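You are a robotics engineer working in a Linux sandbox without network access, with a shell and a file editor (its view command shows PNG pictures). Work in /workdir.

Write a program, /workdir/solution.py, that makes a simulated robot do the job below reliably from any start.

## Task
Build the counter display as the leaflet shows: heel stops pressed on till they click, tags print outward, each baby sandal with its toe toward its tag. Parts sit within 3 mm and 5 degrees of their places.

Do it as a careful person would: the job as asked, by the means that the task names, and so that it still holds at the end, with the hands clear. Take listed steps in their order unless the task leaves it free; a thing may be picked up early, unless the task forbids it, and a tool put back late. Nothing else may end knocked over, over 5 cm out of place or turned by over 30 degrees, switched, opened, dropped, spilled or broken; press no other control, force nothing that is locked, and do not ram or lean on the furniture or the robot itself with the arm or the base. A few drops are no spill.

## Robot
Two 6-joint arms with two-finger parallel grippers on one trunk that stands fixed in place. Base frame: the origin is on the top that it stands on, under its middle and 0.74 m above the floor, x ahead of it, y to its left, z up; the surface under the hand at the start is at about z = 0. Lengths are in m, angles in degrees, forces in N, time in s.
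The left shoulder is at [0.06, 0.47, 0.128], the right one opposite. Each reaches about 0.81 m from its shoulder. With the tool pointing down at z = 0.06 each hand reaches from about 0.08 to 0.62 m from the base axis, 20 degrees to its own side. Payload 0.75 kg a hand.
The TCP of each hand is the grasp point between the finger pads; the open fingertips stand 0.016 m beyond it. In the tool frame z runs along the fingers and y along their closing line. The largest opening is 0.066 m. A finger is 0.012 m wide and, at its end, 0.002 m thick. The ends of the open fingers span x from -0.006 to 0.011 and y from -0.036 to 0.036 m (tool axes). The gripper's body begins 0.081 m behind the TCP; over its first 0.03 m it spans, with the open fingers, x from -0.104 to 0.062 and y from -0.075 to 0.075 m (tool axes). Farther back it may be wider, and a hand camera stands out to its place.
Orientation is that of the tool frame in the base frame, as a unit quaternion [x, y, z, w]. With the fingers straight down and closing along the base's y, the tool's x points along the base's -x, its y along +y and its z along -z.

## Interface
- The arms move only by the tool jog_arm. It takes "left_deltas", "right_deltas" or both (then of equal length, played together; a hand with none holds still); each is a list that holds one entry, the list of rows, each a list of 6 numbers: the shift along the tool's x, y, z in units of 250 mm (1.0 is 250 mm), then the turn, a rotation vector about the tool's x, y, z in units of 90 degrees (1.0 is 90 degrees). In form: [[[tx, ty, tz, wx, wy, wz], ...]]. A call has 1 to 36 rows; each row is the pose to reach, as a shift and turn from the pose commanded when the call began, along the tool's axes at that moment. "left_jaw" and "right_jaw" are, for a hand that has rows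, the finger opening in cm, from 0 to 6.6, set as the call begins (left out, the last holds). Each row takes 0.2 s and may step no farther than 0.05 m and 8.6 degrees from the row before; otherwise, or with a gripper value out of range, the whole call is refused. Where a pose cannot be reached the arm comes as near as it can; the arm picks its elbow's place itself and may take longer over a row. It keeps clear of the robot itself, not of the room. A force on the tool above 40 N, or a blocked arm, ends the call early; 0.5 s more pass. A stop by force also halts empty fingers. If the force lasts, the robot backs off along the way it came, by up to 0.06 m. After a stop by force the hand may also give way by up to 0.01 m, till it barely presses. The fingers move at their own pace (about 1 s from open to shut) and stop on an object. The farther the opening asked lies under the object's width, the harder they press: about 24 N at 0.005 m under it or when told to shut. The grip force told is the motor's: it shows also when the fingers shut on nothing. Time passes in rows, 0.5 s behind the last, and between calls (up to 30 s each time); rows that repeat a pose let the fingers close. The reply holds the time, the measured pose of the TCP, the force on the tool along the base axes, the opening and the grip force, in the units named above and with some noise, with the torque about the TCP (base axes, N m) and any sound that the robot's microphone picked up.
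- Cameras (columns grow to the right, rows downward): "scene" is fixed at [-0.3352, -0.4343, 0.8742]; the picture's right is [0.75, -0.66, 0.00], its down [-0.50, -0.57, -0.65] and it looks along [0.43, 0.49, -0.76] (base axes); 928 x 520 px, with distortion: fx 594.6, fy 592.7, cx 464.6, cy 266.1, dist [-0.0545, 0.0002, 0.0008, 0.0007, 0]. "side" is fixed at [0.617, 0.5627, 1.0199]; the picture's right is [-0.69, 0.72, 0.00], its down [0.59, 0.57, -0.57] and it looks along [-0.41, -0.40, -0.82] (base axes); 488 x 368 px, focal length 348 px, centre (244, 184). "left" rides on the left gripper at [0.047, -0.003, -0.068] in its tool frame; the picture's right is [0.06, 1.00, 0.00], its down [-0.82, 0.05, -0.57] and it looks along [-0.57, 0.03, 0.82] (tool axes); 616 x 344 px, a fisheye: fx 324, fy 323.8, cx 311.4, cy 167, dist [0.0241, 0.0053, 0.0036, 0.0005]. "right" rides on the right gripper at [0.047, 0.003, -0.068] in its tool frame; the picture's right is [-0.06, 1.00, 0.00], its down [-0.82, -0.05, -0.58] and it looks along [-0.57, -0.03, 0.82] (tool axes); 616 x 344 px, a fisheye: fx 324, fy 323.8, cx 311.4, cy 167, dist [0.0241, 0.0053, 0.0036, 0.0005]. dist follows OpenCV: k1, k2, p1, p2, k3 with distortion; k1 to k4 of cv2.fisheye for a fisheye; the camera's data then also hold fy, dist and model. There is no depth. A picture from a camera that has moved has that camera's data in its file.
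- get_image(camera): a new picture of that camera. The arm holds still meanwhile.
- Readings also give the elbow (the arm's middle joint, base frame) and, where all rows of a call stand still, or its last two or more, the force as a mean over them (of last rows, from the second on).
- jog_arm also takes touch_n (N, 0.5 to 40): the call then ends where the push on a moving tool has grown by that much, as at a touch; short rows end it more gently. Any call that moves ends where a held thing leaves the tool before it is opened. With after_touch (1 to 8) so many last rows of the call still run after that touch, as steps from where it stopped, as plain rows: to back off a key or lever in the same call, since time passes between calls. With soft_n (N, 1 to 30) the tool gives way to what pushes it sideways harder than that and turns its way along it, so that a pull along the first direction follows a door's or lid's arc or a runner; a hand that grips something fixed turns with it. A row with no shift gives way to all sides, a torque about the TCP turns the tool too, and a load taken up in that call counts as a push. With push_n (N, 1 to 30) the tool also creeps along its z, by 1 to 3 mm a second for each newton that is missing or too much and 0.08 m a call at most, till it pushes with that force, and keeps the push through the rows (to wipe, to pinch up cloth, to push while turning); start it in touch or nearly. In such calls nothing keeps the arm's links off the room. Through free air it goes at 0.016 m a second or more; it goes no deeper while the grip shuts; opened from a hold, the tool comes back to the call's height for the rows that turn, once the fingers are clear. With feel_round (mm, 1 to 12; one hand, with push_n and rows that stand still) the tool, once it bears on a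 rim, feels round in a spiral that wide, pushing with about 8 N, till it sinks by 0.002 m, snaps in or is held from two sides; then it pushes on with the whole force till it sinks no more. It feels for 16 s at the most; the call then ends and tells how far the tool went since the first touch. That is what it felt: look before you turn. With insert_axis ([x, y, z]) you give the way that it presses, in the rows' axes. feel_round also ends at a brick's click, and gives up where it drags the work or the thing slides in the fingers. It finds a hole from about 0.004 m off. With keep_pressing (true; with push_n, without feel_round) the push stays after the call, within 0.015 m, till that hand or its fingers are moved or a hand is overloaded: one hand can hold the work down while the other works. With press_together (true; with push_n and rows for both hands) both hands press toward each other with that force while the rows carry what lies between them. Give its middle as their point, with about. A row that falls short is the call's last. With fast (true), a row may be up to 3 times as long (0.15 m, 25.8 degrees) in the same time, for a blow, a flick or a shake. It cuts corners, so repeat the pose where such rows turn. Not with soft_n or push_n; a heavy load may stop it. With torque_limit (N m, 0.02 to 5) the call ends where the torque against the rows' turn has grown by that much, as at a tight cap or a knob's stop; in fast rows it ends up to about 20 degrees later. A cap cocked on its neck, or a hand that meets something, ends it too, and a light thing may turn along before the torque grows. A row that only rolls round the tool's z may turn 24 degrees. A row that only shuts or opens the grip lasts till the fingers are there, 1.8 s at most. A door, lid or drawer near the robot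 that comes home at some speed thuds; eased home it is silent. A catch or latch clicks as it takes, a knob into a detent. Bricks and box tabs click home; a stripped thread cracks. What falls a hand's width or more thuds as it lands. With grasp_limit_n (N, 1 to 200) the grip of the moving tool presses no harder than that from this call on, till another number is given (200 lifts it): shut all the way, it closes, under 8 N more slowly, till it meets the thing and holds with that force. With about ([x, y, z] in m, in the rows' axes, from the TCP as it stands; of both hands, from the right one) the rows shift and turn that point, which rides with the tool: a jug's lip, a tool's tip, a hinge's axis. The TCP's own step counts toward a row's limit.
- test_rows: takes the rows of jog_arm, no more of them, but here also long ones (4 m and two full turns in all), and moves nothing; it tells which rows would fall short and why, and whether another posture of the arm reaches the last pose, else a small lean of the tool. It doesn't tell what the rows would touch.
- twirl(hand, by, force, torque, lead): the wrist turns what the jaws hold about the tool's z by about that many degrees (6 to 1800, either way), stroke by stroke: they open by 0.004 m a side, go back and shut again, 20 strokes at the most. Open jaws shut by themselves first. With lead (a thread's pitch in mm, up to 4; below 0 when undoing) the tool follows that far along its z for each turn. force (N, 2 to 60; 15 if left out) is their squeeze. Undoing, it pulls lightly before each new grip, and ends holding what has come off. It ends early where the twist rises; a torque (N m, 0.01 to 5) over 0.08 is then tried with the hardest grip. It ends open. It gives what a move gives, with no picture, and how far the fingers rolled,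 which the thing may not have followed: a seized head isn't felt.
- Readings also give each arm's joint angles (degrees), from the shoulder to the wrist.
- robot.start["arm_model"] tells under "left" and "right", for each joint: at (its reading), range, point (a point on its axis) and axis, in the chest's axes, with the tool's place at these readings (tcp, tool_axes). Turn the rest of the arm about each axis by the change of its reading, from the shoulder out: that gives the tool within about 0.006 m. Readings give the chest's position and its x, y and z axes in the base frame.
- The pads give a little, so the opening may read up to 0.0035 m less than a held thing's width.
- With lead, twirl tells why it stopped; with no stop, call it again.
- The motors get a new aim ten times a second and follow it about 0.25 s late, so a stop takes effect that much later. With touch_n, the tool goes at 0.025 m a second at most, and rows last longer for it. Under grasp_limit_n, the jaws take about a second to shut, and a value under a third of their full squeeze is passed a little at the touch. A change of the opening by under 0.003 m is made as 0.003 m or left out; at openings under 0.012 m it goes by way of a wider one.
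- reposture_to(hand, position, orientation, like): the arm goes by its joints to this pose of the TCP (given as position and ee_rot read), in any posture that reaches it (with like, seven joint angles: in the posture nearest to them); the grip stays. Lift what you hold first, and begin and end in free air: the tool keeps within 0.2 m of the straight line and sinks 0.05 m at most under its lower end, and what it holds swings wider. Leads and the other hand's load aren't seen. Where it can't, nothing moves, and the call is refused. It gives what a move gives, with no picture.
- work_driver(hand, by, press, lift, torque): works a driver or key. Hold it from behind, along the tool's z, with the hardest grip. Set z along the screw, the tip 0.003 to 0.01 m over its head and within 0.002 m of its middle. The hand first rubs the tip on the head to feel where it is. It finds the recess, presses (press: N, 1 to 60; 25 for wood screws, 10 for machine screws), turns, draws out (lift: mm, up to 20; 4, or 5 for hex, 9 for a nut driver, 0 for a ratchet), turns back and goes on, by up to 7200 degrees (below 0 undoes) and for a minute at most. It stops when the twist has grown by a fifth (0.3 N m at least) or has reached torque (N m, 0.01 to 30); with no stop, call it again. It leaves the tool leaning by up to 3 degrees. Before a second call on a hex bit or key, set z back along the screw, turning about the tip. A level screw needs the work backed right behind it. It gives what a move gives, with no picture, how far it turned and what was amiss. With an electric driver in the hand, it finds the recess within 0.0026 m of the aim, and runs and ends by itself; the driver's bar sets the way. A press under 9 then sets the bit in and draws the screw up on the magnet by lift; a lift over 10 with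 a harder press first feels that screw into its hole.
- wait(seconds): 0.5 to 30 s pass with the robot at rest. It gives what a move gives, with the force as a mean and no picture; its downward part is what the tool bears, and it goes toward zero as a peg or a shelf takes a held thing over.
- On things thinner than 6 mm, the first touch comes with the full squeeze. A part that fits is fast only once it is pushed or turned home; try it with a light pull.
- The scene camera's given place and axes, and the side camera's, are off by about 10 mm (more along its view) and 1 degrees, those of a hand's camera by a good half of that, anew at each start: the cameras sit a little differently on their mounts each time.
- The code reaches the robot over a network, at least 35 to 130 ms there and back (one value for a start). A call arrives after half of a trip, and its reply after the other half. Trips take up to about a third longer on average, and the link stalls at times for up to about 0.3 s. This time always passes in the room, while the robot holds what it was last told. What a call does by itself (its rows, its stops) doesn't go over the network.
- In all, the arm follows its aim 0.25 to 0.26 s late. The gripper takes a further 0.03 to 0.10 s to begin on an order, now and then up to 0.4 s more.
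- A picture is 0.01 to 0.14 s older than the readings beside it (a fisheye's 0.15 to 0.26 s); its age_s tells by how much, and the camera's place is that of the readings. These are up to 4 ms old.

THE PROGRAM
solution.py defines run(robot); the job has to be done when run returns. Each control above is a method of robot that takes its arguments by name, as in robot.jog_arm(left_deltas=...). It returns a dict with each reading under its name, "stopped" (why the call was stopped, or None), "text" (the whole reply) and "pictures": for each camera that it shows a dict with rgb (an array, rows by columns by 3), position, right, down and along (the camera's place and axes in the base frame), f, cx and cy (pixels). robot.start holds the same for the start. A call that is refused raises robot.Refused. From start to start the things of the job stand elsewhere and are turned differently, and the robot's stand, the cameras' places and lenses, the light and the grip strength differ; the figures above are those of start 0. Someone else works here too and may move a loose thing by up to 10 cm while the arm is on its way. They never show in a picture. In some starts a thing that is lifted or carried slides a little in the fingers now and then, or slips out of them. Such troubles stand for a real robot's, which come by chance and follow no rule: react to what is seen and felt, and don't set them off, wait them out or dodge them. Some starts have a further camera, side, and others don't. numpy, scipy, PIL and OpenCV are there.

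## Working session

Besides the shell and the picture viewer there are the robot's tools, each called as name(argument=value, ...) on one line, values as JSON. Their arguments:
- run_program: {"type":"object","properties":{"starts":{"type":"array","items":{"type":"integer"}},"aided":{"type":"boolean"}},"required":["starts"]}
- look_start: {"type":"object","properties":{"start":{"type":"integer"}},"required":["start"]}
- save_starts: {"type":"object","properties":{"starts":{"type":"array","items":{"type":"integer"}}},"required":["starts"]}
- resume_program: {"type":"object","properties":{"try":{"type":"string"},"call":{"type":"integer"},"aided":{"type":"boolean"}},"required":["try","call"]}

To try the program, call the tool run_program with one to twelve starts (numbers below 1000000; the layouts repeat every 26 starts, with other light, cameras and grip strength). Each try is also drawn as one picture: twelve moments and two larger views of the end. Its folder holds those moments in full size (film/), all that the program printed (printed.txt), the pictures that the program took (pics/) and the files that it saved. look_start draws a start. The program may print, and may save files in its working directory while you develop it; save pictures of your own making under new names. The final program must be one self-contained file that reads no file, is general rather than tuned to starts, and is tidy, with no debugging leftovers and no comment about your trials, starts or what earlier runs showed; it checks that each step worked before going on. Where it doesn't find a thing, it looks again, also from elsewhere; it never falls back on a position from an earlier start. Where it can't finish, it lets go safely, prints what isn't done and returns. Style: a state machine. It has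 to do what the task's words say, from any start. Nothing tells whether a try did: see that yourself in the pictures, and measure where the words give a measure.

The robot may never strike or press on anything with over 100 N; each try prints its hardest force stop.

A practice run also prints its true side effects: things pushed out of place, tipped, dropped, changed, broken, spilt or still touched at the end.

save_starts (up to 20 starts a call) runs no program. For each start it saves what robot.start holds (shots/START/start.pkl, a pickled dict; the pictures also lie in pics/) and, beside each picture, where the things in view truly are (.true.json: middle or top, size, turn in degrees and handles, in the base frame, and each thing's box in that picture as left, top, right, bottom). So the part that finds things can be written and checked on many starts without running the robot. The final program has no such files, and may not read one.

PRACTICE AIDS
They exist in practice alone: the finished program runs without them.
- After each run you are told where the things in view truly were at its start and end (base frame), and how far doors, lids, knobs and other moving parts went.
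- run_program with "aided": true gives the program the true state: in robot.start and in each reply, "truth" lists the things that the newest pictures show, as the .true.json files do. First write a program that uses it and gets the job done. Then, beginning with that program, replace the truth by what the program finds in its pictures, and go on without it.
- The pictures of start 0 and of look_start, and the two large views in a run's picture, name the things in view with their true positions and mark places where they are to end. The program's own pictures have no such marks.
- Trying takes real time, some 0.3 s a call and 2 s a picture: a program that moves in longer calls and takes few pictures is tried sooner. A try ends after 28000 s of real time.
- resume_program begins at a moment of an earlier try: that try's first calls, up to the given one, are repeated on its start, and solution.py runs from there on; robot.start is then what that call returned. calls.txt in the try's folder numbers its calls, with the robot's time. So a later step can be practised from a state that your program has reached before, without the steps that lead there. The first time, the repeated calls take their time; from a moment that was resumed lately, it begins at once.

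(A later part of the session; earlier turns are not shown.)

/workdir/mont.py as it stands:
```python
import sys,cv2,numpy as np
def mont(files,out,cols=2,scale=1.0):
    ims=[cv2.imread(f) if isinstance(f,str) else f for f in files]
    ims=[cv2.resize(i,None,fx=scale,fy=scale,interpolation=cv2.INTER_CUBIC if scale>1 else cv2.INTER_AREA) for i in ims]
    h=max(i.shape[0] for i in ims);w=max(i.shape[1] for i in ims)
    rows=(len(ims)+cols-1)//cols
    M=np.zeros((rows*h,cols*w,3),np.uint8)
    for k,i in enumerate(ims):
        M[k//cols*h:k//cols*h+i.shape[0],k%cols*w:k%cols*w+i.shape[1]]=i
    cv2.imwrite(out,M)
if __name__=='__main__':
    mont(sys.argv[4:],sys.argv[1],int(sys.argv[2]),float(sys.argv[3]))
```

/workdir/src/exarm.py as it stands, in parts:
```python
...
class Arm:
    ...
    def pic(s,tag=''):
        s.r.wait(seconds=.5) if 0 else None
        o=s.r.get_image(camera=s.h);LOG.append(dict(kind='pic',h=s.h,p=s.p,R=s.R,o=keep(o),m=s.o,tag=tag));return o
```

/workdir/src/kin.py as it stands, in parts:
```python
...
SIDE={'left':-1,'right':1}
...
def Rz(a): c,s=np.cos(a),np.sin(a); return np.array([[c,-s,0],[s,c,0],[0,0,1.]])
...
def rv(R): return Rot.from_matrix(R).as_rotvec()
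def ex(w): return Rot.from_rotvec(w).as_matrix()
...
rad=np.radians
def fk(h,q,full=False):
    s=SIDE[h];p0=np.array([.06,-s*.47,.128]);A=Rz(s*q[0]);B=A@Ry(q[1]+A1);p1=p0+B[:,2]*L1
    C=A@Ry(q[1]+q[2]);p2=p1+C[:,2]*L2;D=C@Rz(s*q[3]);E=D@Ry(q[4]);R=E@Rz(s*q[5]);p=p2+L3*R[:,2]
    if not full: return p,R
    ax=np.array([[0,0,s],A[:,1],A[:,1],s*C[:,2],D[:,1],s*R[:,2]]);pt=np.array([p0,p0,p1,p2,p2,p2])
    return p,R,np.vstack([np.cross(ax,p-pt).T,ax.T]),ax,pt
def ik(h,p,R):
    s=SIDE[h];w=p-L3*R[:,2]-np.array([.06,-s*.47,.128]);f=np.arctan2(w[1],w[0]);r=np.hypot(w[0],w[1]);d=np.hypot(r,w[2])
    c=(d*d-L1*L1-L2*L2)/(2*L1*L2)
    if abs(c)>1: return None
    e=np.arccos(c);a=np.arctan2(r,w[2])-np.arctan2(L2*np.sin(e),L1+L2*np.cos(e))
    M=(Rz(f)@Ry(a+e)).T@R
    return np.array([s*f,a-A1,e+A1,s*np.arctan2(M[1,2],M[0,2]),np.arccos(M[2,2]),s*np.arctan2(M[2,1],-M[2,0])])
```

View /workdir/v/a.png

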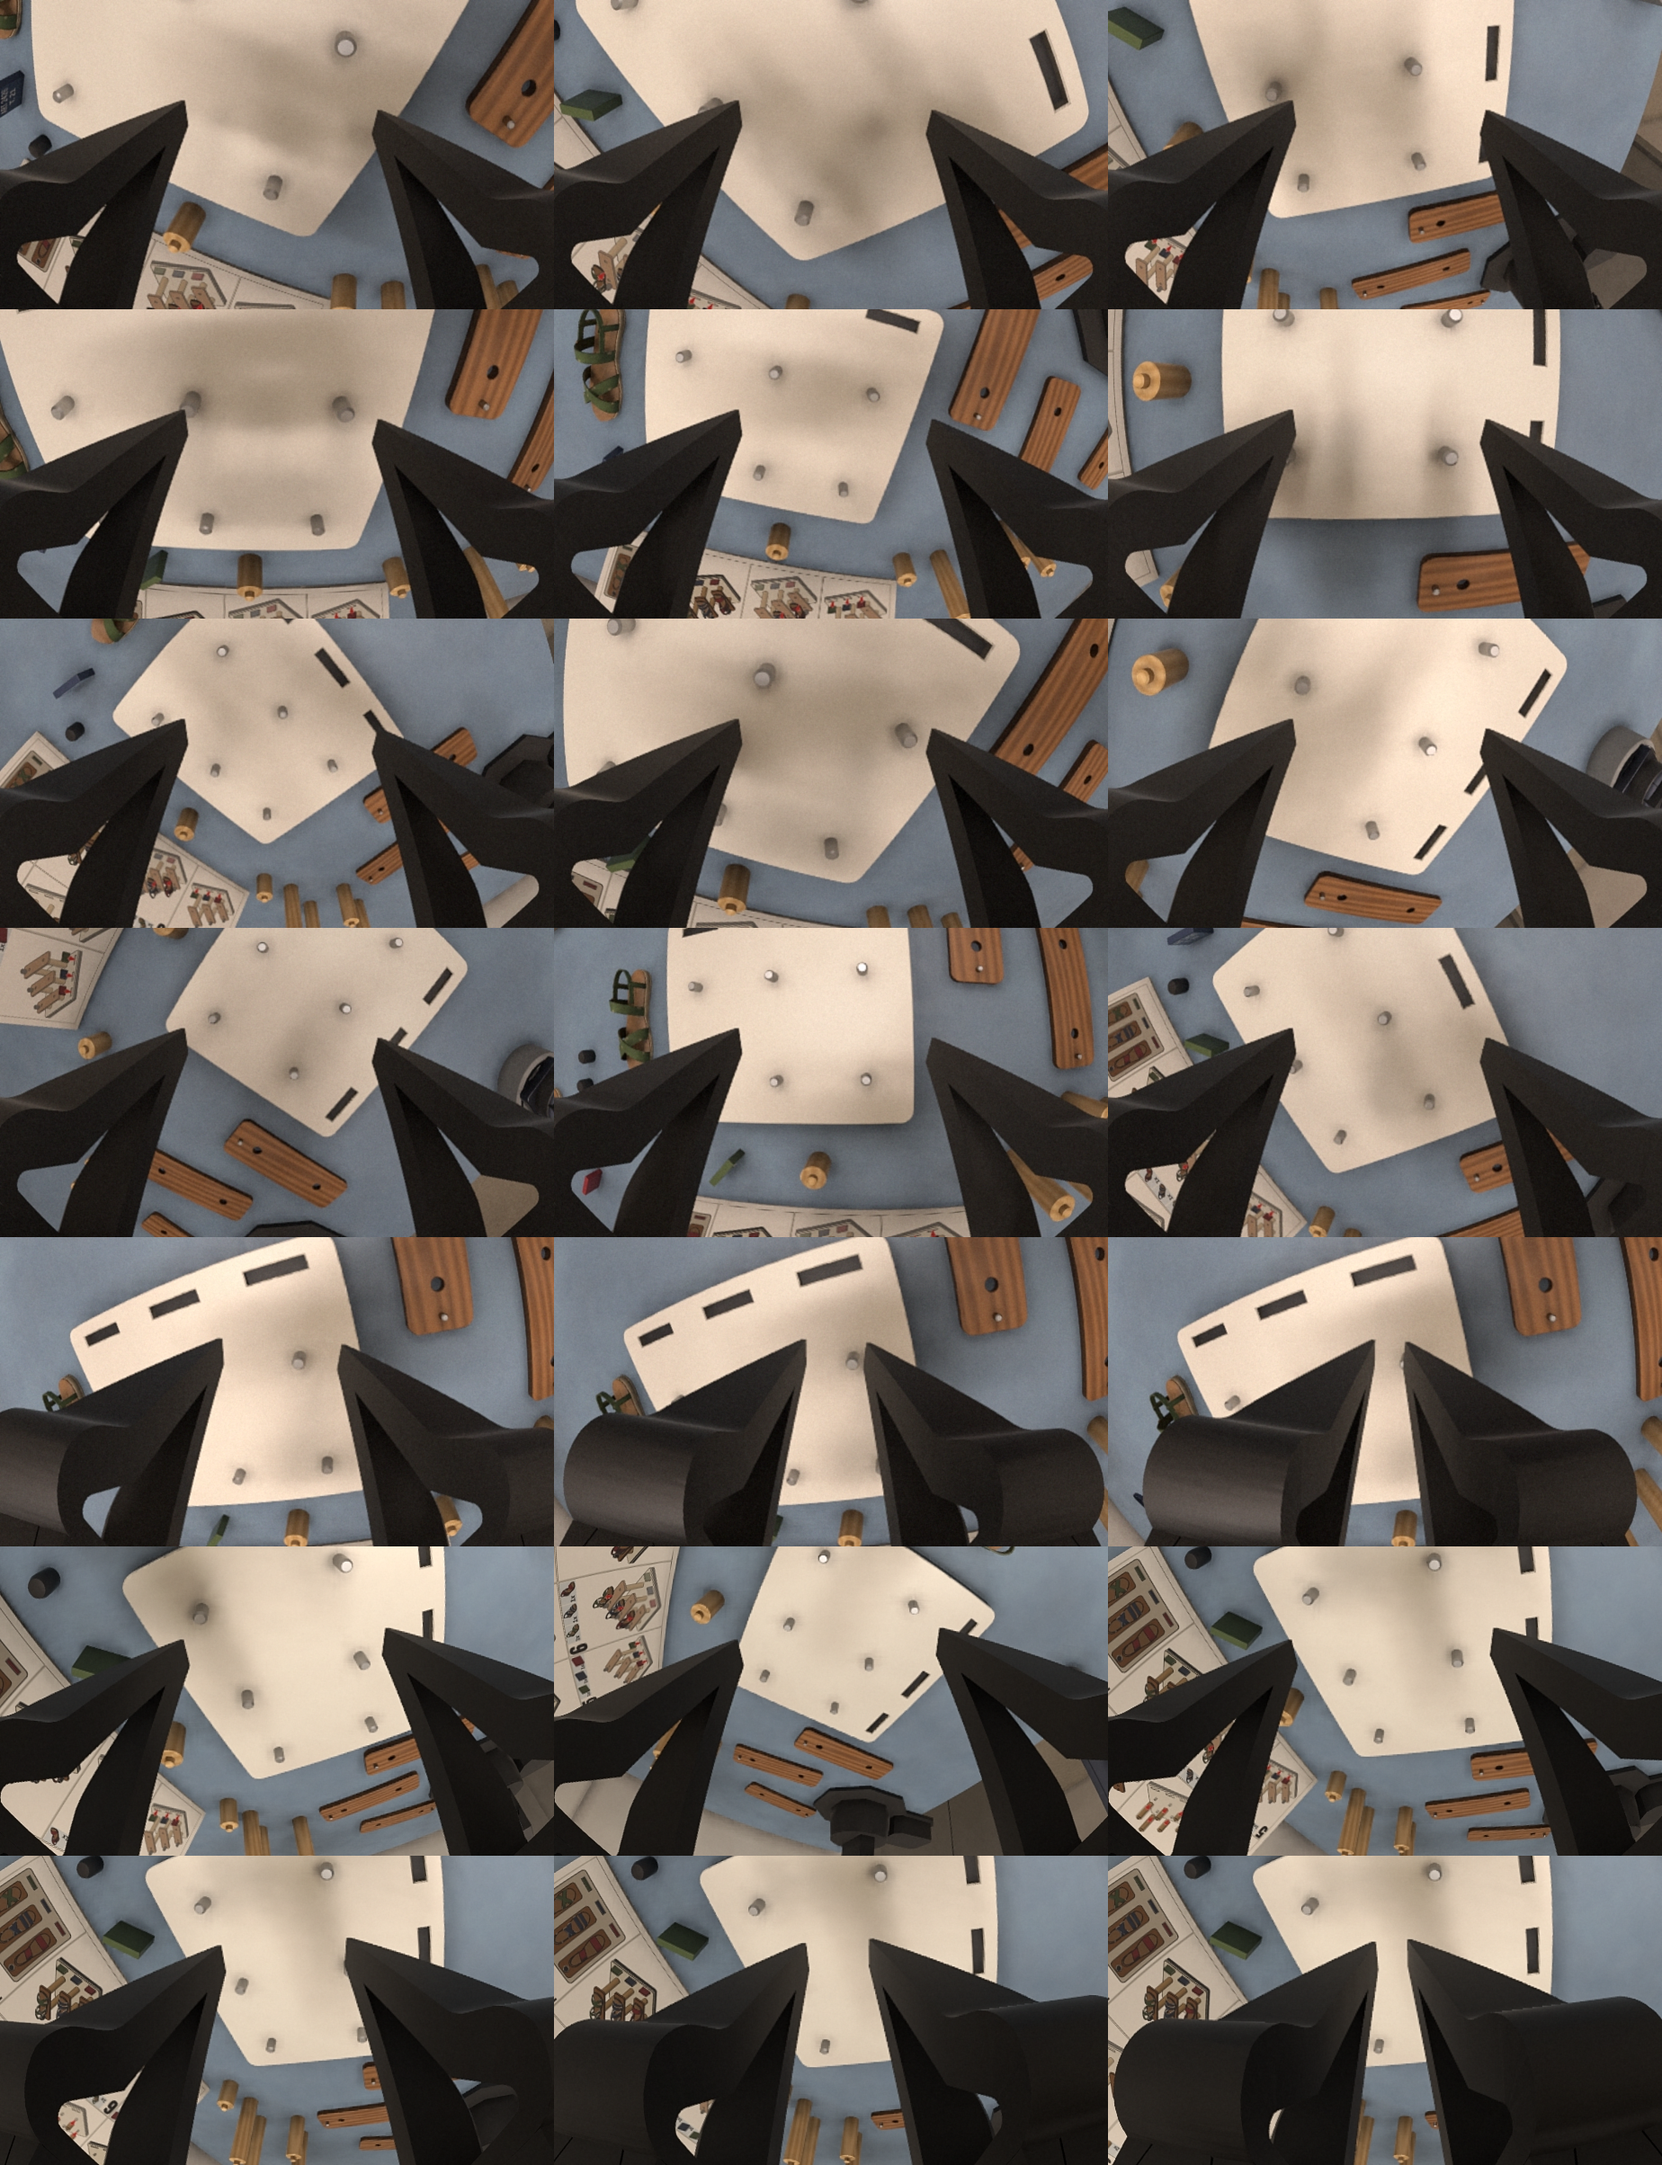

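```bash
cd /workdir; python3 - <<'E'
import pickle,cv2
from mont import mont
L=pickle.load(open('runs/005_start26/log.pkl','rb'))
P=[e for e in L if e['kind']=='pic']
ims=[cv2.imdecode(e['o']['pictures'][e['h']]['rgb'],1) for e in P]
def cr(im,x,y,w=75): 
    im=cv2.copyMakeBorder(im,w,w,w,w,0); return im[y:y+2*w,x:x+2*w]
r=lambda n:cv2.imread(f'runs/004_start0/pics/{n}.png')
mont([cr(ims[3],545,80),cr(ims[0],385,50),cr(ims[0],560,110),cr(ims[15],60,80),cr(r('030_left'),290,85),cr(r('035_left'),410,60),cr(r('035_left'),390,255),cr(r('035_left'),40,220),cr(r('046_right'),250,140),cr(r('044_right'),305,70),cr(r('044_right'),265,285),cr(r('042_right'),325,75)],'v/a.png',4,3)
E
```

```text
(no output)
```

View /workdir/v/a.png

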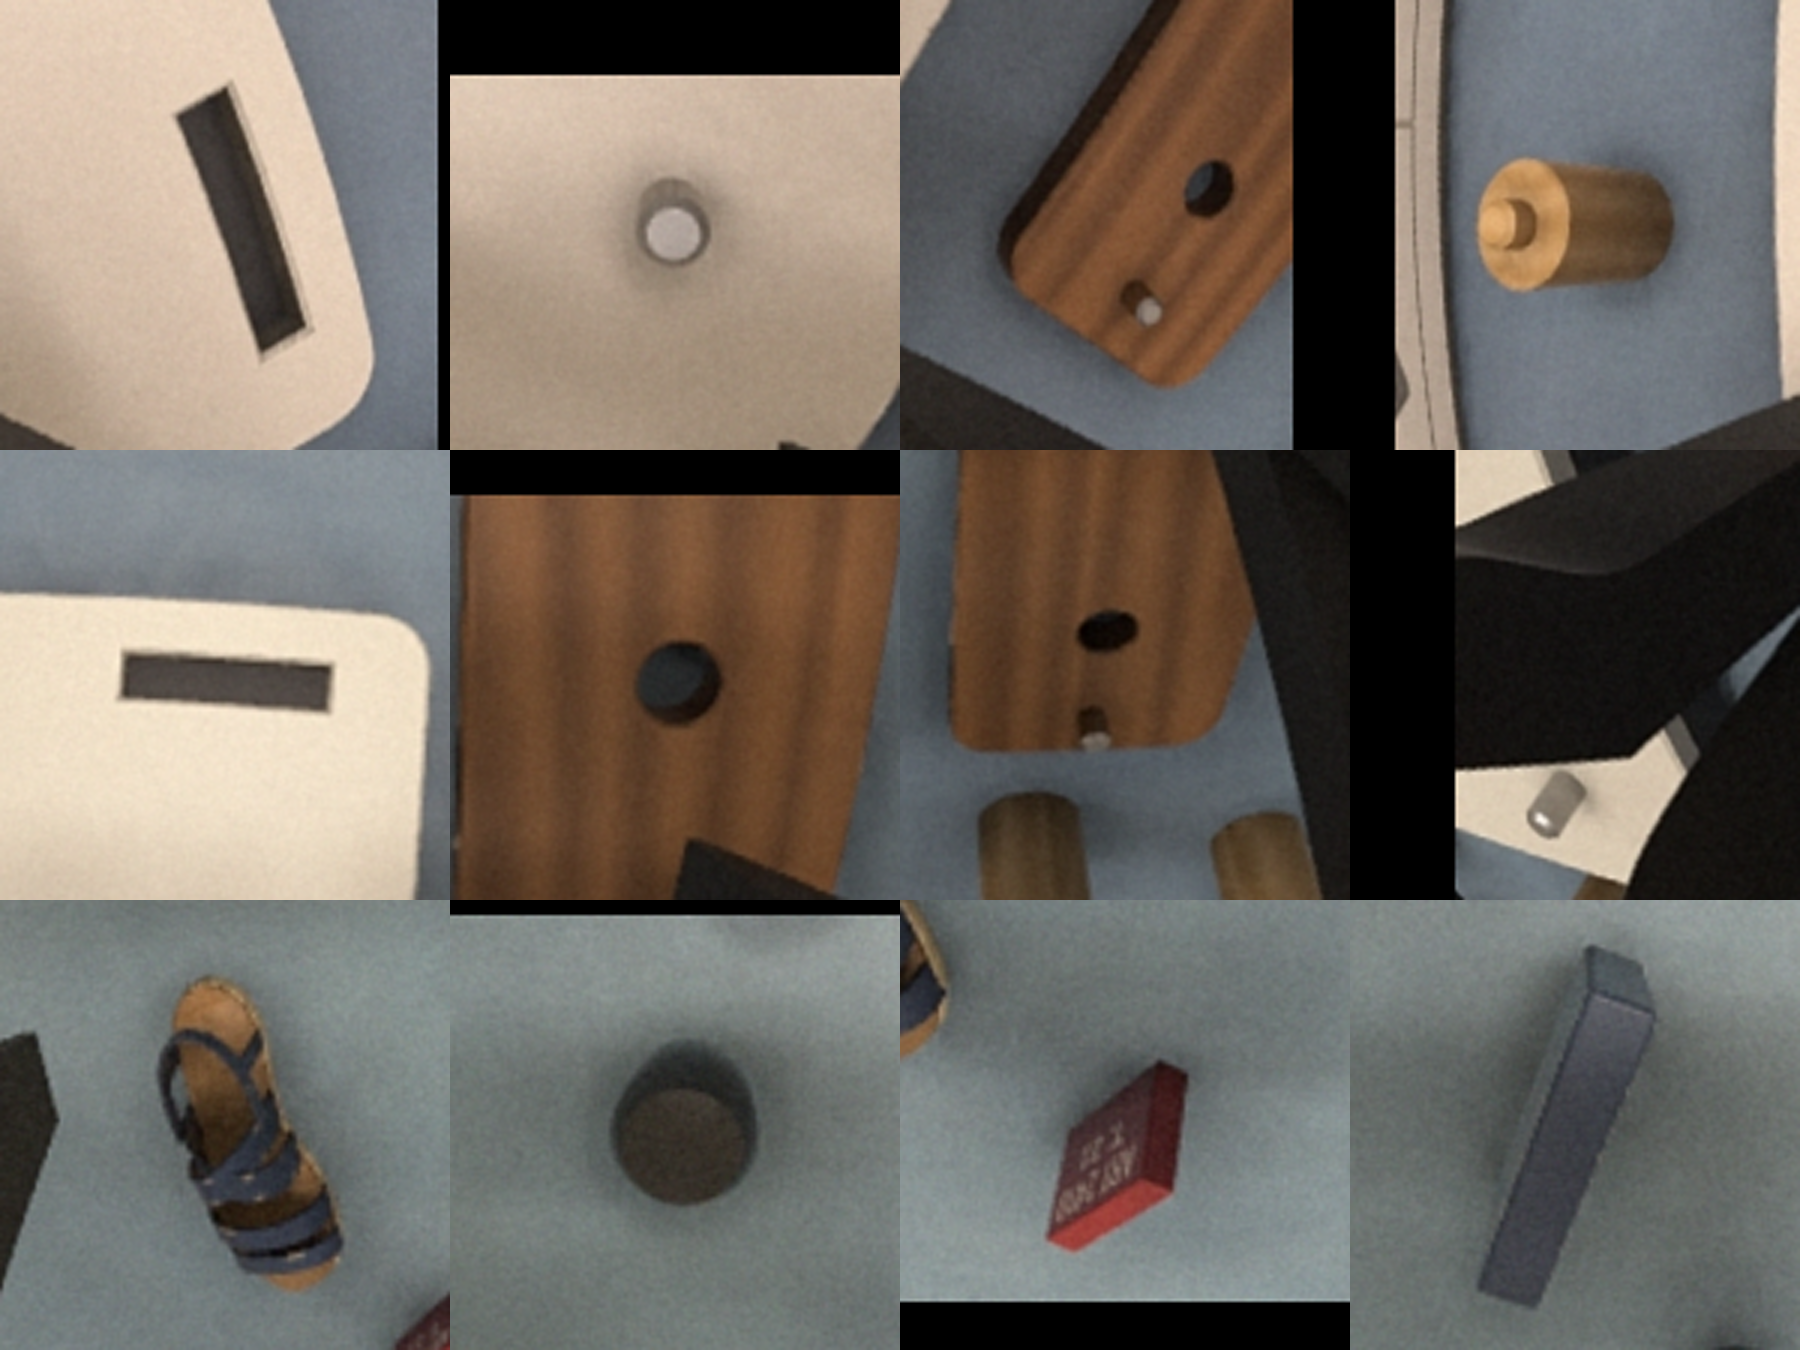

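```bash
cd /workdir; cat > src/cam0.py <<'E'
class Cam:
    def __init__(s,pic):
        s.f=np.array([pic['f'],pic.get('fy',pic['f'])]);s.c=np.array([pic['cx'],pic['cy']],float)
        s.fish=pic.get('model')=='fisheye';s.k=np.array(pic.get('dist',[0]*5),float)
        U,_,V=np.linalg.svd(np.array([pic['right'],pic['down'],pic['along']],float).T);s.R=U@V;s.t=np.array(pic['position'],float)
        s.rgb=pic['rgb'] if pic['rgb'].ndim==3 else cv2.imdecode(pic['rgb'],1)[...,::-1]
    def pix(s,X):
        k=s.k
        if s.fish:
            r=np.hypot(X[...,0],X[...,1])+1e-12;a=np.arctan2(r,X[...,2]);b=a*a
            return X[...,:2]*(a*(1+b*(k[0]+b*(k[1]+b*(k[2]+b*k[3]))))/r)[...,None]*s.f+s.c
        x,y=X[...,0]/X[...,2],X[...,1]/X[...,2];b=x*x+y*y;g=1+b*(k[0]+b*(k[1]+b*k[4]))
        return np.stack([x*g+2*k[2]*x*y+k[3]*(b+2*x*x),y*g+k[2]*(b+2*y*y)+2*k[3]*x*y],-1)*s.f+s.c
    def proj(s,P): return s.pix((P-s.t)@s.R)
    def rect(s,z,x0,x1,y0,y1,res=.001):
        X,Y=np.meshgrid(np.arange(x1,x0,-res),np.arange(y1,y0,-res),indexing='ij')
        uv=s.proj(np.stack([X,Y,X*0+z],-1)).astype(np.float32)
        return cv2.remap(s.rgb,uv[...,0],uv[...,1],cv2.INTER_LINEAR)
E
python3 - <<'E'
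exec(open('src/kin.py').read());exec(open('src/cam0.py').read())
from mont import mont
L=pickle.load(open('runs/005_start26/log.pkl','rb'))
P=[e for e in L if e['kind']=='pic']
ims=[]
for i in [12,18,27,30,33,-7,-12,-15]:
    e=P[i];im=Cam(e['o']['pictures'][e['h']]).rect(.016,.15,.48,-.04,.3,.00075)[...,::-1].copy()
    for k in range(0,35,5):
        cv2.line(im,(0,int((.48-.15-k/100)/.00075)),(500,int((.48-.15-k/100)/.00075)),(0,0,255));cv2.line(im,(int(k/.075),0),(int(k/.075),500),(0,0,255))
    ims.append(im)
mont(ims,'v/a.png',4)
E
```

```text
(no output)
```

View /workdir/v/a.png

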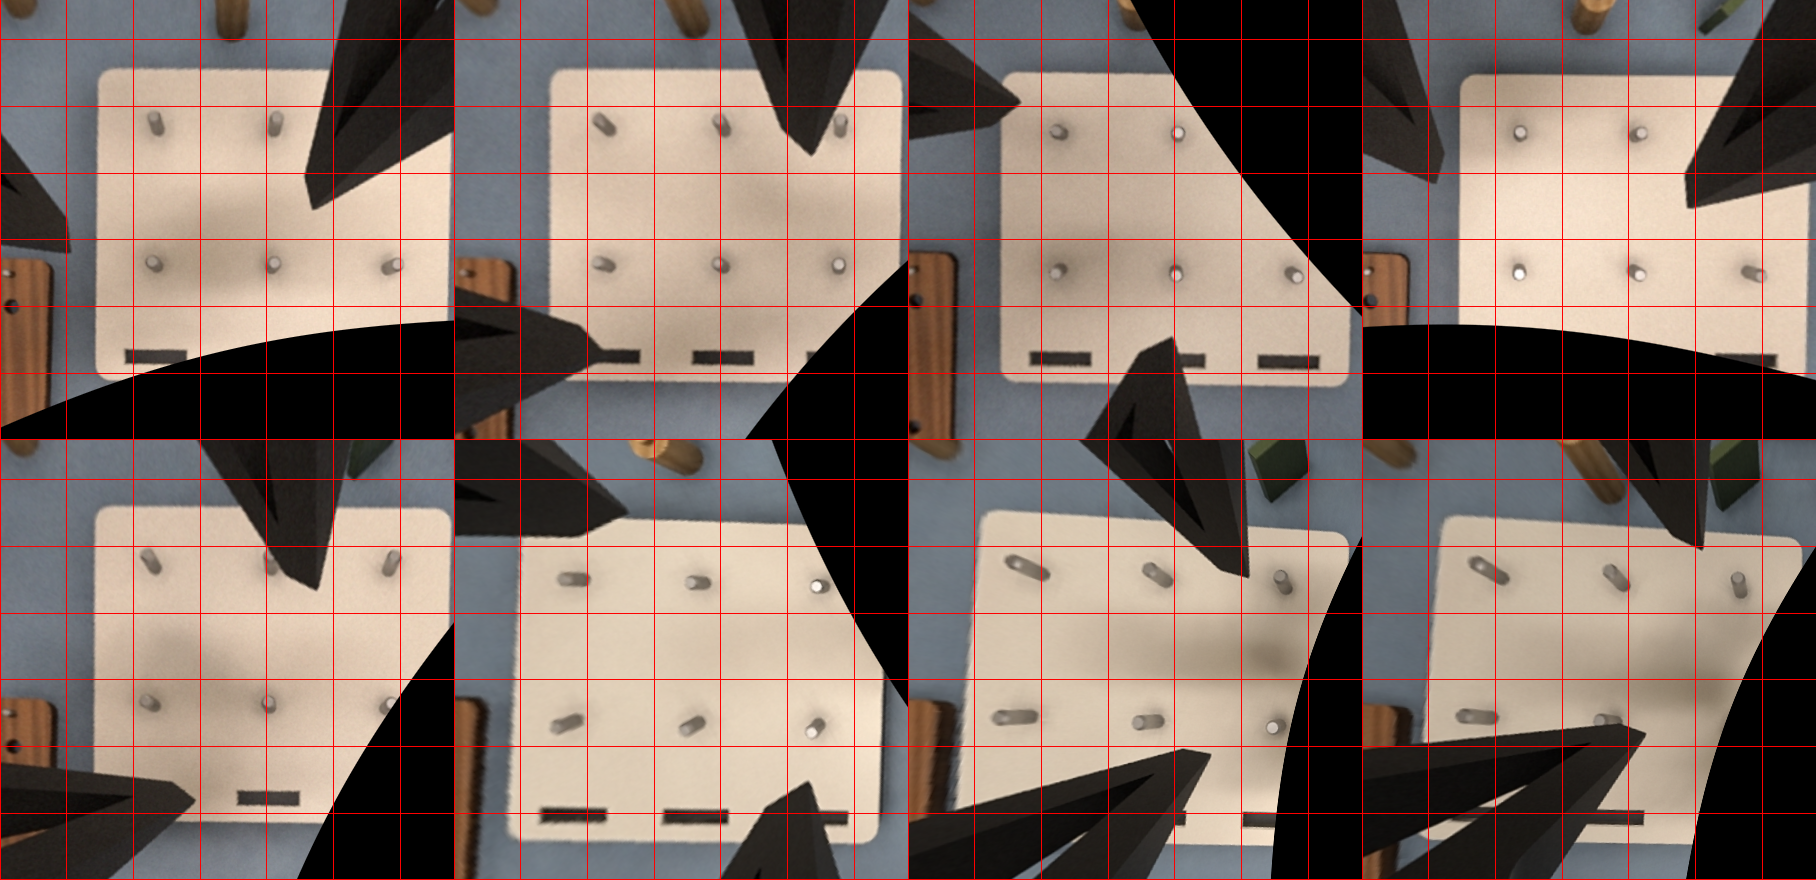

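```bash
cd /workdir; cat > ba1.py <<'E'
exec(open('src/kin.py').read());exec(open('src/cam0.py').read())
from mont import mont
from scipy.optimize import least_squares
np.set_printoptions(precision=3,suppress=True,linewidth=200)
G0=dict(hx=.114,hy=.128,rc=.012,px0=-.030,px1=.070,cy=.085,pr=.005,ph=.012,sx=-.097,shx=.0055,shy=.023,sd=.0015,scy=.085)
def plate(g,eye,tag=False):
    P=[];N=[];K=[]
    def add(p,n,k): P.append(p);N.append(np.broadcast_to(n,p.shape));K.append(np.full(len(p),k))
    hx,hy,rc=g['hx'],g['hy'],g['rc'];t=np.linspace(-1,1,30)
    for s in(1,-1):
        add(np.c_[t*0+s*hx,t*(hy-rc),t*0],[s,0,0],0);add(np.c_[t*(hx-rc),t*0+s*hy,t*0],[0,s,0],0)
        for s2 in(1,-1):
            a=np.linspace(.2,1.37,4);n=np.c_[s*np.cos(a),s2*np.sin(a),a*0];add(np.array([s*(hx-rc),s2*(hy-rc),0])+rc*n,n,0)
    for j in(-1,0,1):
        c=np.array([g['sx'],j*g['scy'],0])
        for ax,h,o,m in((0,g['shx'],g['shy'],8),(1,g['shy'],g['shx'],3)):
            for s in(1,-1):
                p=np.tile(c,(m,1));p[:,ax]+=s*h;p[:,1-ax]+=np.linspace(-1,1,m)*(o-.003)
                if s*(eye[ax]-p[0,ax])<0: p[:,2]-=g['sd']
                n=np.zeros(3);n[ax]=-s;add(p,n,1)
        for x in(g['px0'],g['px1']):
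            c=np.array([x,j*g['cy'],0]);d=eye-c;D=np.hypot(d[0],d[1]);a0=np.arctan2(d[1],d[0]);b=np.arccos(min(1,g['pr']/D))
            for s in(1,-1):
                n=np.array([np.cos(a0+s*b),np.sin(a0+s*b),0]);z=np.linspace(.15,.75,3)*g['ph']
                add(c+n*g['pr']+z[:,None]*[0,0,1],-n,2)
            a=a0+np.linspace(-1,1,3);n=np.c_[np.cos(a),np.sin(a),a*0];add(c+n*g['pr'],-n,3)
            n=-n;add(c+n*g['pr']+[0,0,g['ph']],-n,4)
    return np.vstack(P),np.vstack(N).astype(float),np.concatenate(K)
def measure(c,R,t,g,w):
    P,N,K=plate(g,t);T=np.cross(N,[0,0,1.]);T[K==2]=[0,0,1]
    pr=lambda X:c.pix((X-t)@R)
    u=pr(P);tt=pr(P+T*1e-4)-u;tt/=np.linalg.norm(tt,axis=1)[:,None];n=np.c_[-tt[:,1],tt[:,0]];n*=np.sign(((pr(P+N*1e-4)-u)*n).sum(1))[:,None]
    s=np.arange(-w-1,w+1.01,.5);pts=(u[:,None]+s[None,:,None]*n[:,None]).astype(np.float32)
    prof=sum(cv2.remap(c.L,pts[...,0]+np.float32(k*tt[:,:1]),pts[...,1]+np.float32(k*tt[:,1:]),cv2.INTER_LINEAR) for k in(-1,0,1))/3
    bad=cv2.remap(c.bad,pts[...,0],pts[...,1],cv2.INTER_NEAREST,borderMode=cv2.BORDER_CONSTANT,borderValue=1)
    gr=prof[:,:-2]-prof[:,2:];gr[bad[:,1:-1]>0]=0;i=np.clip(gr.argmax(1),1,gr.shape[1]-2);r=np.arange(len(i));a,b,d=gr[r,i-1],gr[r,i],gr[r,i+1]
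    off=s[1:-1][i]+.25*(a-d)/np.minimum(a-2*b+d,-1e-6)
    ok=(b>np.where(K<2,12,5))&(b>=a)&(b>=d)&(a>0)&(d>0)&(bad[:,len(s)//2]==0)
    return ok,u+off[:,None]*n,n,K
def res(c,R,t,g,m):
    ok,u,n,K=m;P=plate(g,c.eye)[0] if 0 else plate(g,t)[0]
    return ((c.pix((P-t)@R)-u)*n).sum(1)[ok]
def jac(c,R,t,g,m):
    r=res(c,R,t,g,m);J=[]
    for k in range(6):
        d=np.zeros(6);d[k]=1e-6;J.append((res(c,ex(d[3:])@R,t+d[:3],g,m)-r)/1e-6)
    return r,np.array(J).T
def fit(c,g,ws):
    for w in ws:
        m=measure(c,c.Rp,c.tp,g,w)
        for it in range(3):
            r,J=jac(c,c.Rp,c.tp,g,m);W=1/(1+(r/(.25*w if it else .6*w))**2)*np.where(m[3][m[0]]<2,1,.3)
            d=-np.linalg.solve(J.T@(J*W[:,None])+np.diag([1e3]*3+[1e2]*3)*w,J.T@(W*r));c.tp=c.tp+d[:3];c.Rp=ex(d[3:])@c.Rp
    c.m=m
def load(run):
    L=pickle.load(open(f'runs/{run}/log.pkl','rb'));P=[e for e in L if e['kind']=='pic' and e['tag']!='jaw']
    C=[]
    for e in P:
        c=Cam(e['o']['pictures'][e['h']]);c.e=e;c.h=e['h'];c.L=c.rgb.astype(np.float32).mean(2);C.append(c)
    for h in SIDE:
        mx=np.percentile([c.L for c in C if c.h==h],97,axis=0);bad=cv2.dilate((mx<75).astype(np.uint8),np.ones((7,7),np.uint8))
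        for c in C:
            if c.h==h:c.bad=bad
    return C
if __name__=='__main__':
    C=load('005_start26')+load('005_start0');g=dict(G0)
    for c in C:
        best=None
        for dy in(0,.015,-.015):
          for dx in (0,.012,-.012):
            c.Rp=c.R.copy();c.tp=c.t-[.31+dx,.095+dy,.016];fit(c,g,[25,15,8,4,2]);r=res(c,c.Rp,c.tp,g,c.m);sc=(abs(r)<1).sum()
            if best is None or sc>best[0]:best=(sc,c.Rp,c.tp)
          if best[0]>110:break
        _,c.Rp,c.tp=best;c.sc=best[0]
    print([c.sc for c in C])
    keys=[k for k in g if k!='cy']
    for it in range(6):
        H=0;b=0;rr=[];kk=[]
        for c in C:
            fit(c,g,[3,2]);m=c.m;r,J=jac(c,c.Rp,c.tp,g,m);Jg=np.array([(res(c,c.Rp,c.tp,{**g,k:g[k]+1e-6},m)-r)/1e-6 for k in keys]).T
            W=np.sqrt(1/(1+(r/.4)**2))[:,None];J=J*W;Jg=Jg*W;Jg=Jg-J@np.linalg.lstsq(J,Jg,rcond=None)[0];H=H+Jg.T@Jg;b=b+Jg.T@(r*W[:,0]);rr+=list(r);kk+=list(m[3][m[0]])
        d=-np.linalg.solve(H,b)
        for k,x in zip(keys,d):g[k]+=x
        rr=np.array(rr);kk=np.array(kk)
    print({k:round(float(v)*1000,2) for k,v in g.items()},[(np.median(rr[kk==k]).round(2),np.median(abs(rr[kk==k])).round(2)) for k in range(5)])
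    for c in C: fit(c,g,[2]);c.r,c.J=jac(c,c.Rp,c.tp,g,c.m)
    pickle.dump([dict(h=c.h,R=c.R,t=c.t,Rp=c.Rp,tp=c.tp,J=c.J[abs(c.r)<.7],e={k:v for k,v in c.e.items() if k!='o'}) for c in C],open('ba1.pkl','wb'))
E
time python3 ba1.py
```

```text
[np.int64(77), np.int64(144), np.int64(163), np.int64(99), np.int64(118), np.int64(152), np.int64(133), np.int64(162), np.int64(173), np.int64(100), np.int64(127), np.int64(157), np.int64(152), np.int64(208), np.int64(85), np.int64(99), np.int64(155), np.int64(178), np.int64(177), np.int64(126), np.int64(95), np.int64(124), np.int64(207), np.int64(135), np.int64(165), np.int64(140), np.int64(155), np.int64(182), np.int64(100), np.int64(91), np.int64(130), np.int64(105), np.int64(143), np.int64(152), np.int64(91), np.int64(109), np.int64(161), np.int64(164), np.int64(158), np.int64(166), np.int64(166), np.int64(166), np.int64(167), np.int64(162), np.int64(162), np.int64(165), np.int64(164), np.int64(169), np.int64(166), np.int64(159), np.int64(159), np.int64(171), np.int64(165), np.int64(169), np.int64(168), np.int64(175), np.int64(169), np.int64(171), np.int64(174), np.int64(166), np.int64(166), np.int64(173), np.int64(149), np.int64(151), np.int64(115), np.int64(149), np.int64(194), np.int64(185), np.int64(139), np.int64(162), np.int64(162), np.int64(158), np.int64(190), np.int64(167), np.int64(156), np.int64(126), np.int64(191), np.int64(111), np.int64(145), np.int64(170), np.int64(182), np.int64(174), np.int64(141), np.int64(186), np.int64(155), np.int64(78), np.int64(136), np.int64(164), np.int64(92), np.int64(114), np.int64(150), np.int64(122), np.int64(160), np.int64(168), np.int64(102), np.int64(157), np.int64(148), np.int64(142), np.int64(205), np.int64(79), np.int64(83), np.int64(138), np.int64(176), np.int64(169), np.int64(124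), np.int64(79), np.int64(112), np.int64(207), np.int64(125), np.int64(161), np.int64(138), np.int64(148), np.int64(179), np.int64(98), np.int64(83), np.int64(122), np.int64(104), np.int64(143), np.int64(152), np.int64(79), np.int64(99), np.int64(162), np.int64(159), np.int64(168), np.int64(167), np.int64(162), np.int64(169), np.int64(163), np.int64(166), np.int64(162), np.int64(165), np.int64(159), np.int64(157), np.int64(154), np.int64(163), np.int64(161), np.int64(159), np.int64(168), np.int64(164), np.int64(168), np.int64(165), np.int64(166), np.int64(165), np.int64(168), np.int64(166), np.int64(169), np.int64(164), np.int64(151), np.int64(151), np.int64(118), np.int64(150), np.int64(194), np.int64(188), np.int64(142), np.int64(165), np.int64(160), np.int64(156), np.int64(185), np.int64(176), np.int64(156), np.int64(135), np.int64(190), np.int64(116), np.int64(146), np.int64(178), np.int64(183), np.int64(174), np.int64(152), np.int64(193), np.int64(157)]
{'hx': 114.71, 'hy': 129.84, 'rc': 12.33, 'px0': -29.89, 'px1': 70.13, 'cy': 85.0, 'pr': 4.85, 'ph': 14.07, 'sx': -96.82, 'shx': 5.21, 'shy': 22.83, 'sd': 0.46, 'scy': 84.96} [(np.float64(0.0), np.float64(0.1)), (np.float64(0.0), np.float64(0.11)), (np.float64(0.06), np.float64(0.16)), (np.float64(-0.31), np.float64(0.33)), (np.float64(0.09), np.float64(0.22))]
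real	2m5.809s
user	2m4.902s
sys	0m0.474s
```

```bash
cd /workdir
cat > an2.py <<'E'
exec(open('src/kin.py').read())
from scipy.optimize import least_squares
np.set_printoptions(precision=2,suppress=True,linewidth=200)
D=pickle.load(open('ba1.pkl','rb'))
def mount(h):
    s=-SIDE[h];z=np.array([-.5736,s*.0349,.8184]);x=np.array([s*.0607,.9982,0]);y=np.cross(z,x)
    U,_,V=np.linalg.svd(np.c_[x,y,z]);return np.array([.047,-s*.003,-.068]),U@V
def grav(h,q):
    p,R,J,ax,pt=fk(h,q,1);g=np.array([0,0,-9.81])
    ms=[((pt[1]+pt[2])/2,.8,1),((pt[2]+pt[3])/2,.75,2),(p-.11*R[:,2]-.015*R[:,0],.8,5)]
    return np.array([sum(ax[j]@np.cross(c-pt[j],m*g) for c,m,k in ms if j<=k) for j in range(6)])
for d in D:
    h=d['h'];mt,mR=mount(h);R=d['R']@mR.T;d['q']=ik(h,d['t']-R@mt,R);d['g']=grav(h,d['q']);m=d['e']['m']
    d['dp']=d['t']-R@mt-m[h+'_position']
print('pic pose vs last reading mm',np.std([d['dp'] for d in D],0)*1000)
for name,S in(('26',D[:85]),('0',D[85:])):
    for i,d in enumerate(S):
        d['sg']=np.clip((d['q']-S[i-1]['q'])/rad(.3),-1,1) if i and S[i-1]['h']==d['h'] else np.zeros(6)
        if i and S[i-1]['h']==d['h']: d['sg']=np.clip(S[i-1]['sg']+(d['q']-S[i-1]['q'])/rad(.2),-1,1)
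    for terms in(['off'],['off','g'],['off','g','sg'],['off','g','sg','lin']):
        n=6+6*len(terms)
        def err(x,d):
            h=d['h'];y=x[4:].reshape(2,-1)[int(h=='right')];q=d['q'].copy()
            for k,t in enumerate(terms): q=q+y[6+6*k:12+6*k]*(1 if t=='off' else d[t] if t!='lin' else d['q']-rad([50,10,90,0,85,50]))
            p,R=fk(h,q);mt,mR=mount(h);t=p+R@(mt+y[:3]);R=R@ex(y[3:6])@mR
            A=Rz(-x[3]);return np.r_[A@(t-x[:3])-d['tp'],rv(A@R@d['Rp'].T)]
        for d in S:
            H=d['J'].T@d['J']/.3**2;C=np.linalg.inv(H)+np.diag([.0005**2]*3+[rad(.1)**2]*3);d['W']=np.linalg.inv(np.linalg.cholesky(C))
        x0=np.r_[.31,.095,.016,0,np.zeros(2*n)]
        f=lambda x:np.r_[np.concatenate([d['W']@err(x,d) for d in S]),x[4:]/.03]
        x=least_squares(f,x0,loss='soft_l1').x
        E=np.array([err(x,d) for d in S])*np.r_[[1000]*3,[57.3]*3]
        print(name,terms,'plate',x[:4]*[1000,1000,1000,57.3],'rms',np.sqrt((E**2).mean(0)),np.median(abs(E),0))
        if len(terms)>=3:
            for y in x[4:].reshape(2,-1): print('   mount',y[:3]*1000,y[3:6]*57.3,*[(t,y[6+6*k:12+6*k]*57.3) for k,t in enumerate(terms)])
E
time python3 an2.py
```

```text
pic pose vs last reading mm [0.26 0.39 0.24]
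26 ['off'] plate [300.73  98.81  23.16  -0.16] rms [0.3  0.33 0.55 0.06 0.07 0.05] [0.15 0.16 0.16 0.03 0.04 0.02]
26 ['off', 'g'] plate [300.75  98.75  23.24  -0.16] rms [0.3  0.32 0.55 0.06 0.07 0.05] [0.16 0.16 0.16 0.03 0.03 0.02]
26 ['off', 'g', 'sg'] plate [300.74  98.68  23.2   -0.17] rms [0.3  0.32 0.53 0.06 0.06 0.05] [0.15 0.15 0.14 0.03 0.03 0.02]
   mount [ 3.88 -0.7  -2.53] [-0.1  -0.32 -0.28] ('off', array([-0.03, -0.05,  0.26,  0.71,  0.66,  0.28])) ('g', array([ 0.  , -0.  , -0.04, -0.06, -0.05,  0.14])) ('sg', array([-0.01, -0.01, -0.  , -0.  ,  0.  ,  0.  ]))
   mount [-3.3  -1.37 -0.49] [ 0.31 -0.45 -0.71] ('off', array([ 0.52,  0.03, -0.29, -1.85,  1.48, -0.72])) ('g', array([0.  , 0.01, 0.01, 0.18, 0.4 , 1.2 ])) ('sg', array([ 0.  , -0.03, -0.02, -0.02, -0.  , -0.  ]))
26 ['off', 'g', 'sg', 'lin'] plate [300.95  98.57  23.13  -0.16] rms [0.29 0.32 0.53 0.06 0.07 0.05] [0.15 0.17 0.13 0.03 0.03 0.02]
   mount [ 3.95 -0.69 -2.75] [-0.1  -0.32 -0.28] ('off', array([-0.05,  0.45, -0.12,  0.71,  0.61,  0.28])) ('g', array([ 0.  , -0.08,  0.07, -0.05, -0.3 ,  0.13])) ('sg', array([-0.01, -0.01, -0.  , -0.  ,  0.  ,  0.  ])) ('lin', array([-0.07,  0.38, -0.01,  0.02, -0.09,  0.  ]))
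   mount [-3.27 -1.45 -0.37] [ 0.33 -0.46 -0.73] ('off', array([ 0.51,  0.15, -0.26, -1.83,  1.66, -0.73])) ('g', array([-0.  , -0.01, -0.02,  0.22, -0.33,  1.32])) ('sg', array([ 0.  , -0.03, -0.02, -0.01,  0.02, -0.  ])) ('lin', array([-0.04,  0.04, -0.06, -0.02, -0.3 ,  0.  ]))
0 ['off'] plate [301.03  98.46  22.99  -0.21] rms [0.27 0.29 0.29 0.06 0.06 0.04] [0.1  0.17 0.13 0.03 0.02 0.02]
0 ['off', 'g'] plate [300.95  98.58  23.2   -0.22] rms [0.27 0.28 0.28 0.06 0.06 0.04] [0.11 0.17 0.1  0.03 0.02 0.02]
0 ['off', 'g', 'sg'] plate [300.93  98.55  23.26  -0.22] rms [0.27 0.28 0.27 0.06 0.06 0.04] [0.09 0.17 0.1  0.03 0.03 0.02]
   mount [-0.07  2.46 -1.58] [ 0.02  0.11 -0.52] ('off', array([-0.02, -0.16,  0.28,  0.64,  0.64,  0.51])) ('g', array([-0.  ,  0.  , -0.02, -0.01, -0.05, -0.38])) ('sg', array([-0.  , -0.  , -0.  ,  0.01, -0.  , -0.  ]))
   mount [-3.08  1.62  3.47] [-0.14 -0.54 -1.2 ] ('off', array([ 0.52,  0.19,  0.08, -1.91,  1.37, -1.19])) ('g', array([ 0.  , -0.02, -0.1 , -0.05,  0.7 ,  1.78])) ('sg', array([-0.01, -0.02, -0.02, -0.02, -0.03, -0.01]))
0 ['off', 'g', 'sg', 'lin'] plate [300.96  98.55  23.23  -0.22] rms [0.26 0.27 0.27 0.06 0.06 0.04] [0.09 0.16 0.11 0.03 0.02 0.02]
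   mount [-0.05  2.47 -1.6 ] [ 0.02  0.11 -0.52] ('off', array([-0.02,  0.25,  0.07,  0.65,  0.63,  0.51])) ('g', array([-0.  , -0.07,  0.04, -0.18, -0.09, -0.36])) ('sg', array([-0.  ,  0.  ,  0.  ,  0.01, -0.  , -0.  ])) ('lin', array([-0.  ,  0.36, -0.01, -0.12, -0.01,  0.  ]))
   mount [-3.07  1.54  3.39] [-0.11 -0.57 -1.2 ] ('off', array([ 0.54,  0.09, -0.26, -1.88,  1.56, -1.19])) ('g', array([ 0.  ,  0.01, -0.04,  0.24, -0.05,  1.98])) ('sg', array([-0.  , -0.02, -0.02, -0.02, -0.01, -0.01])) ('lin', array([-0.08, -0.19, -0.17,  0.16, -0.34, -0.  ]))
real	1m15.184s
user	1m29.658s
sys	0m0.125s
```

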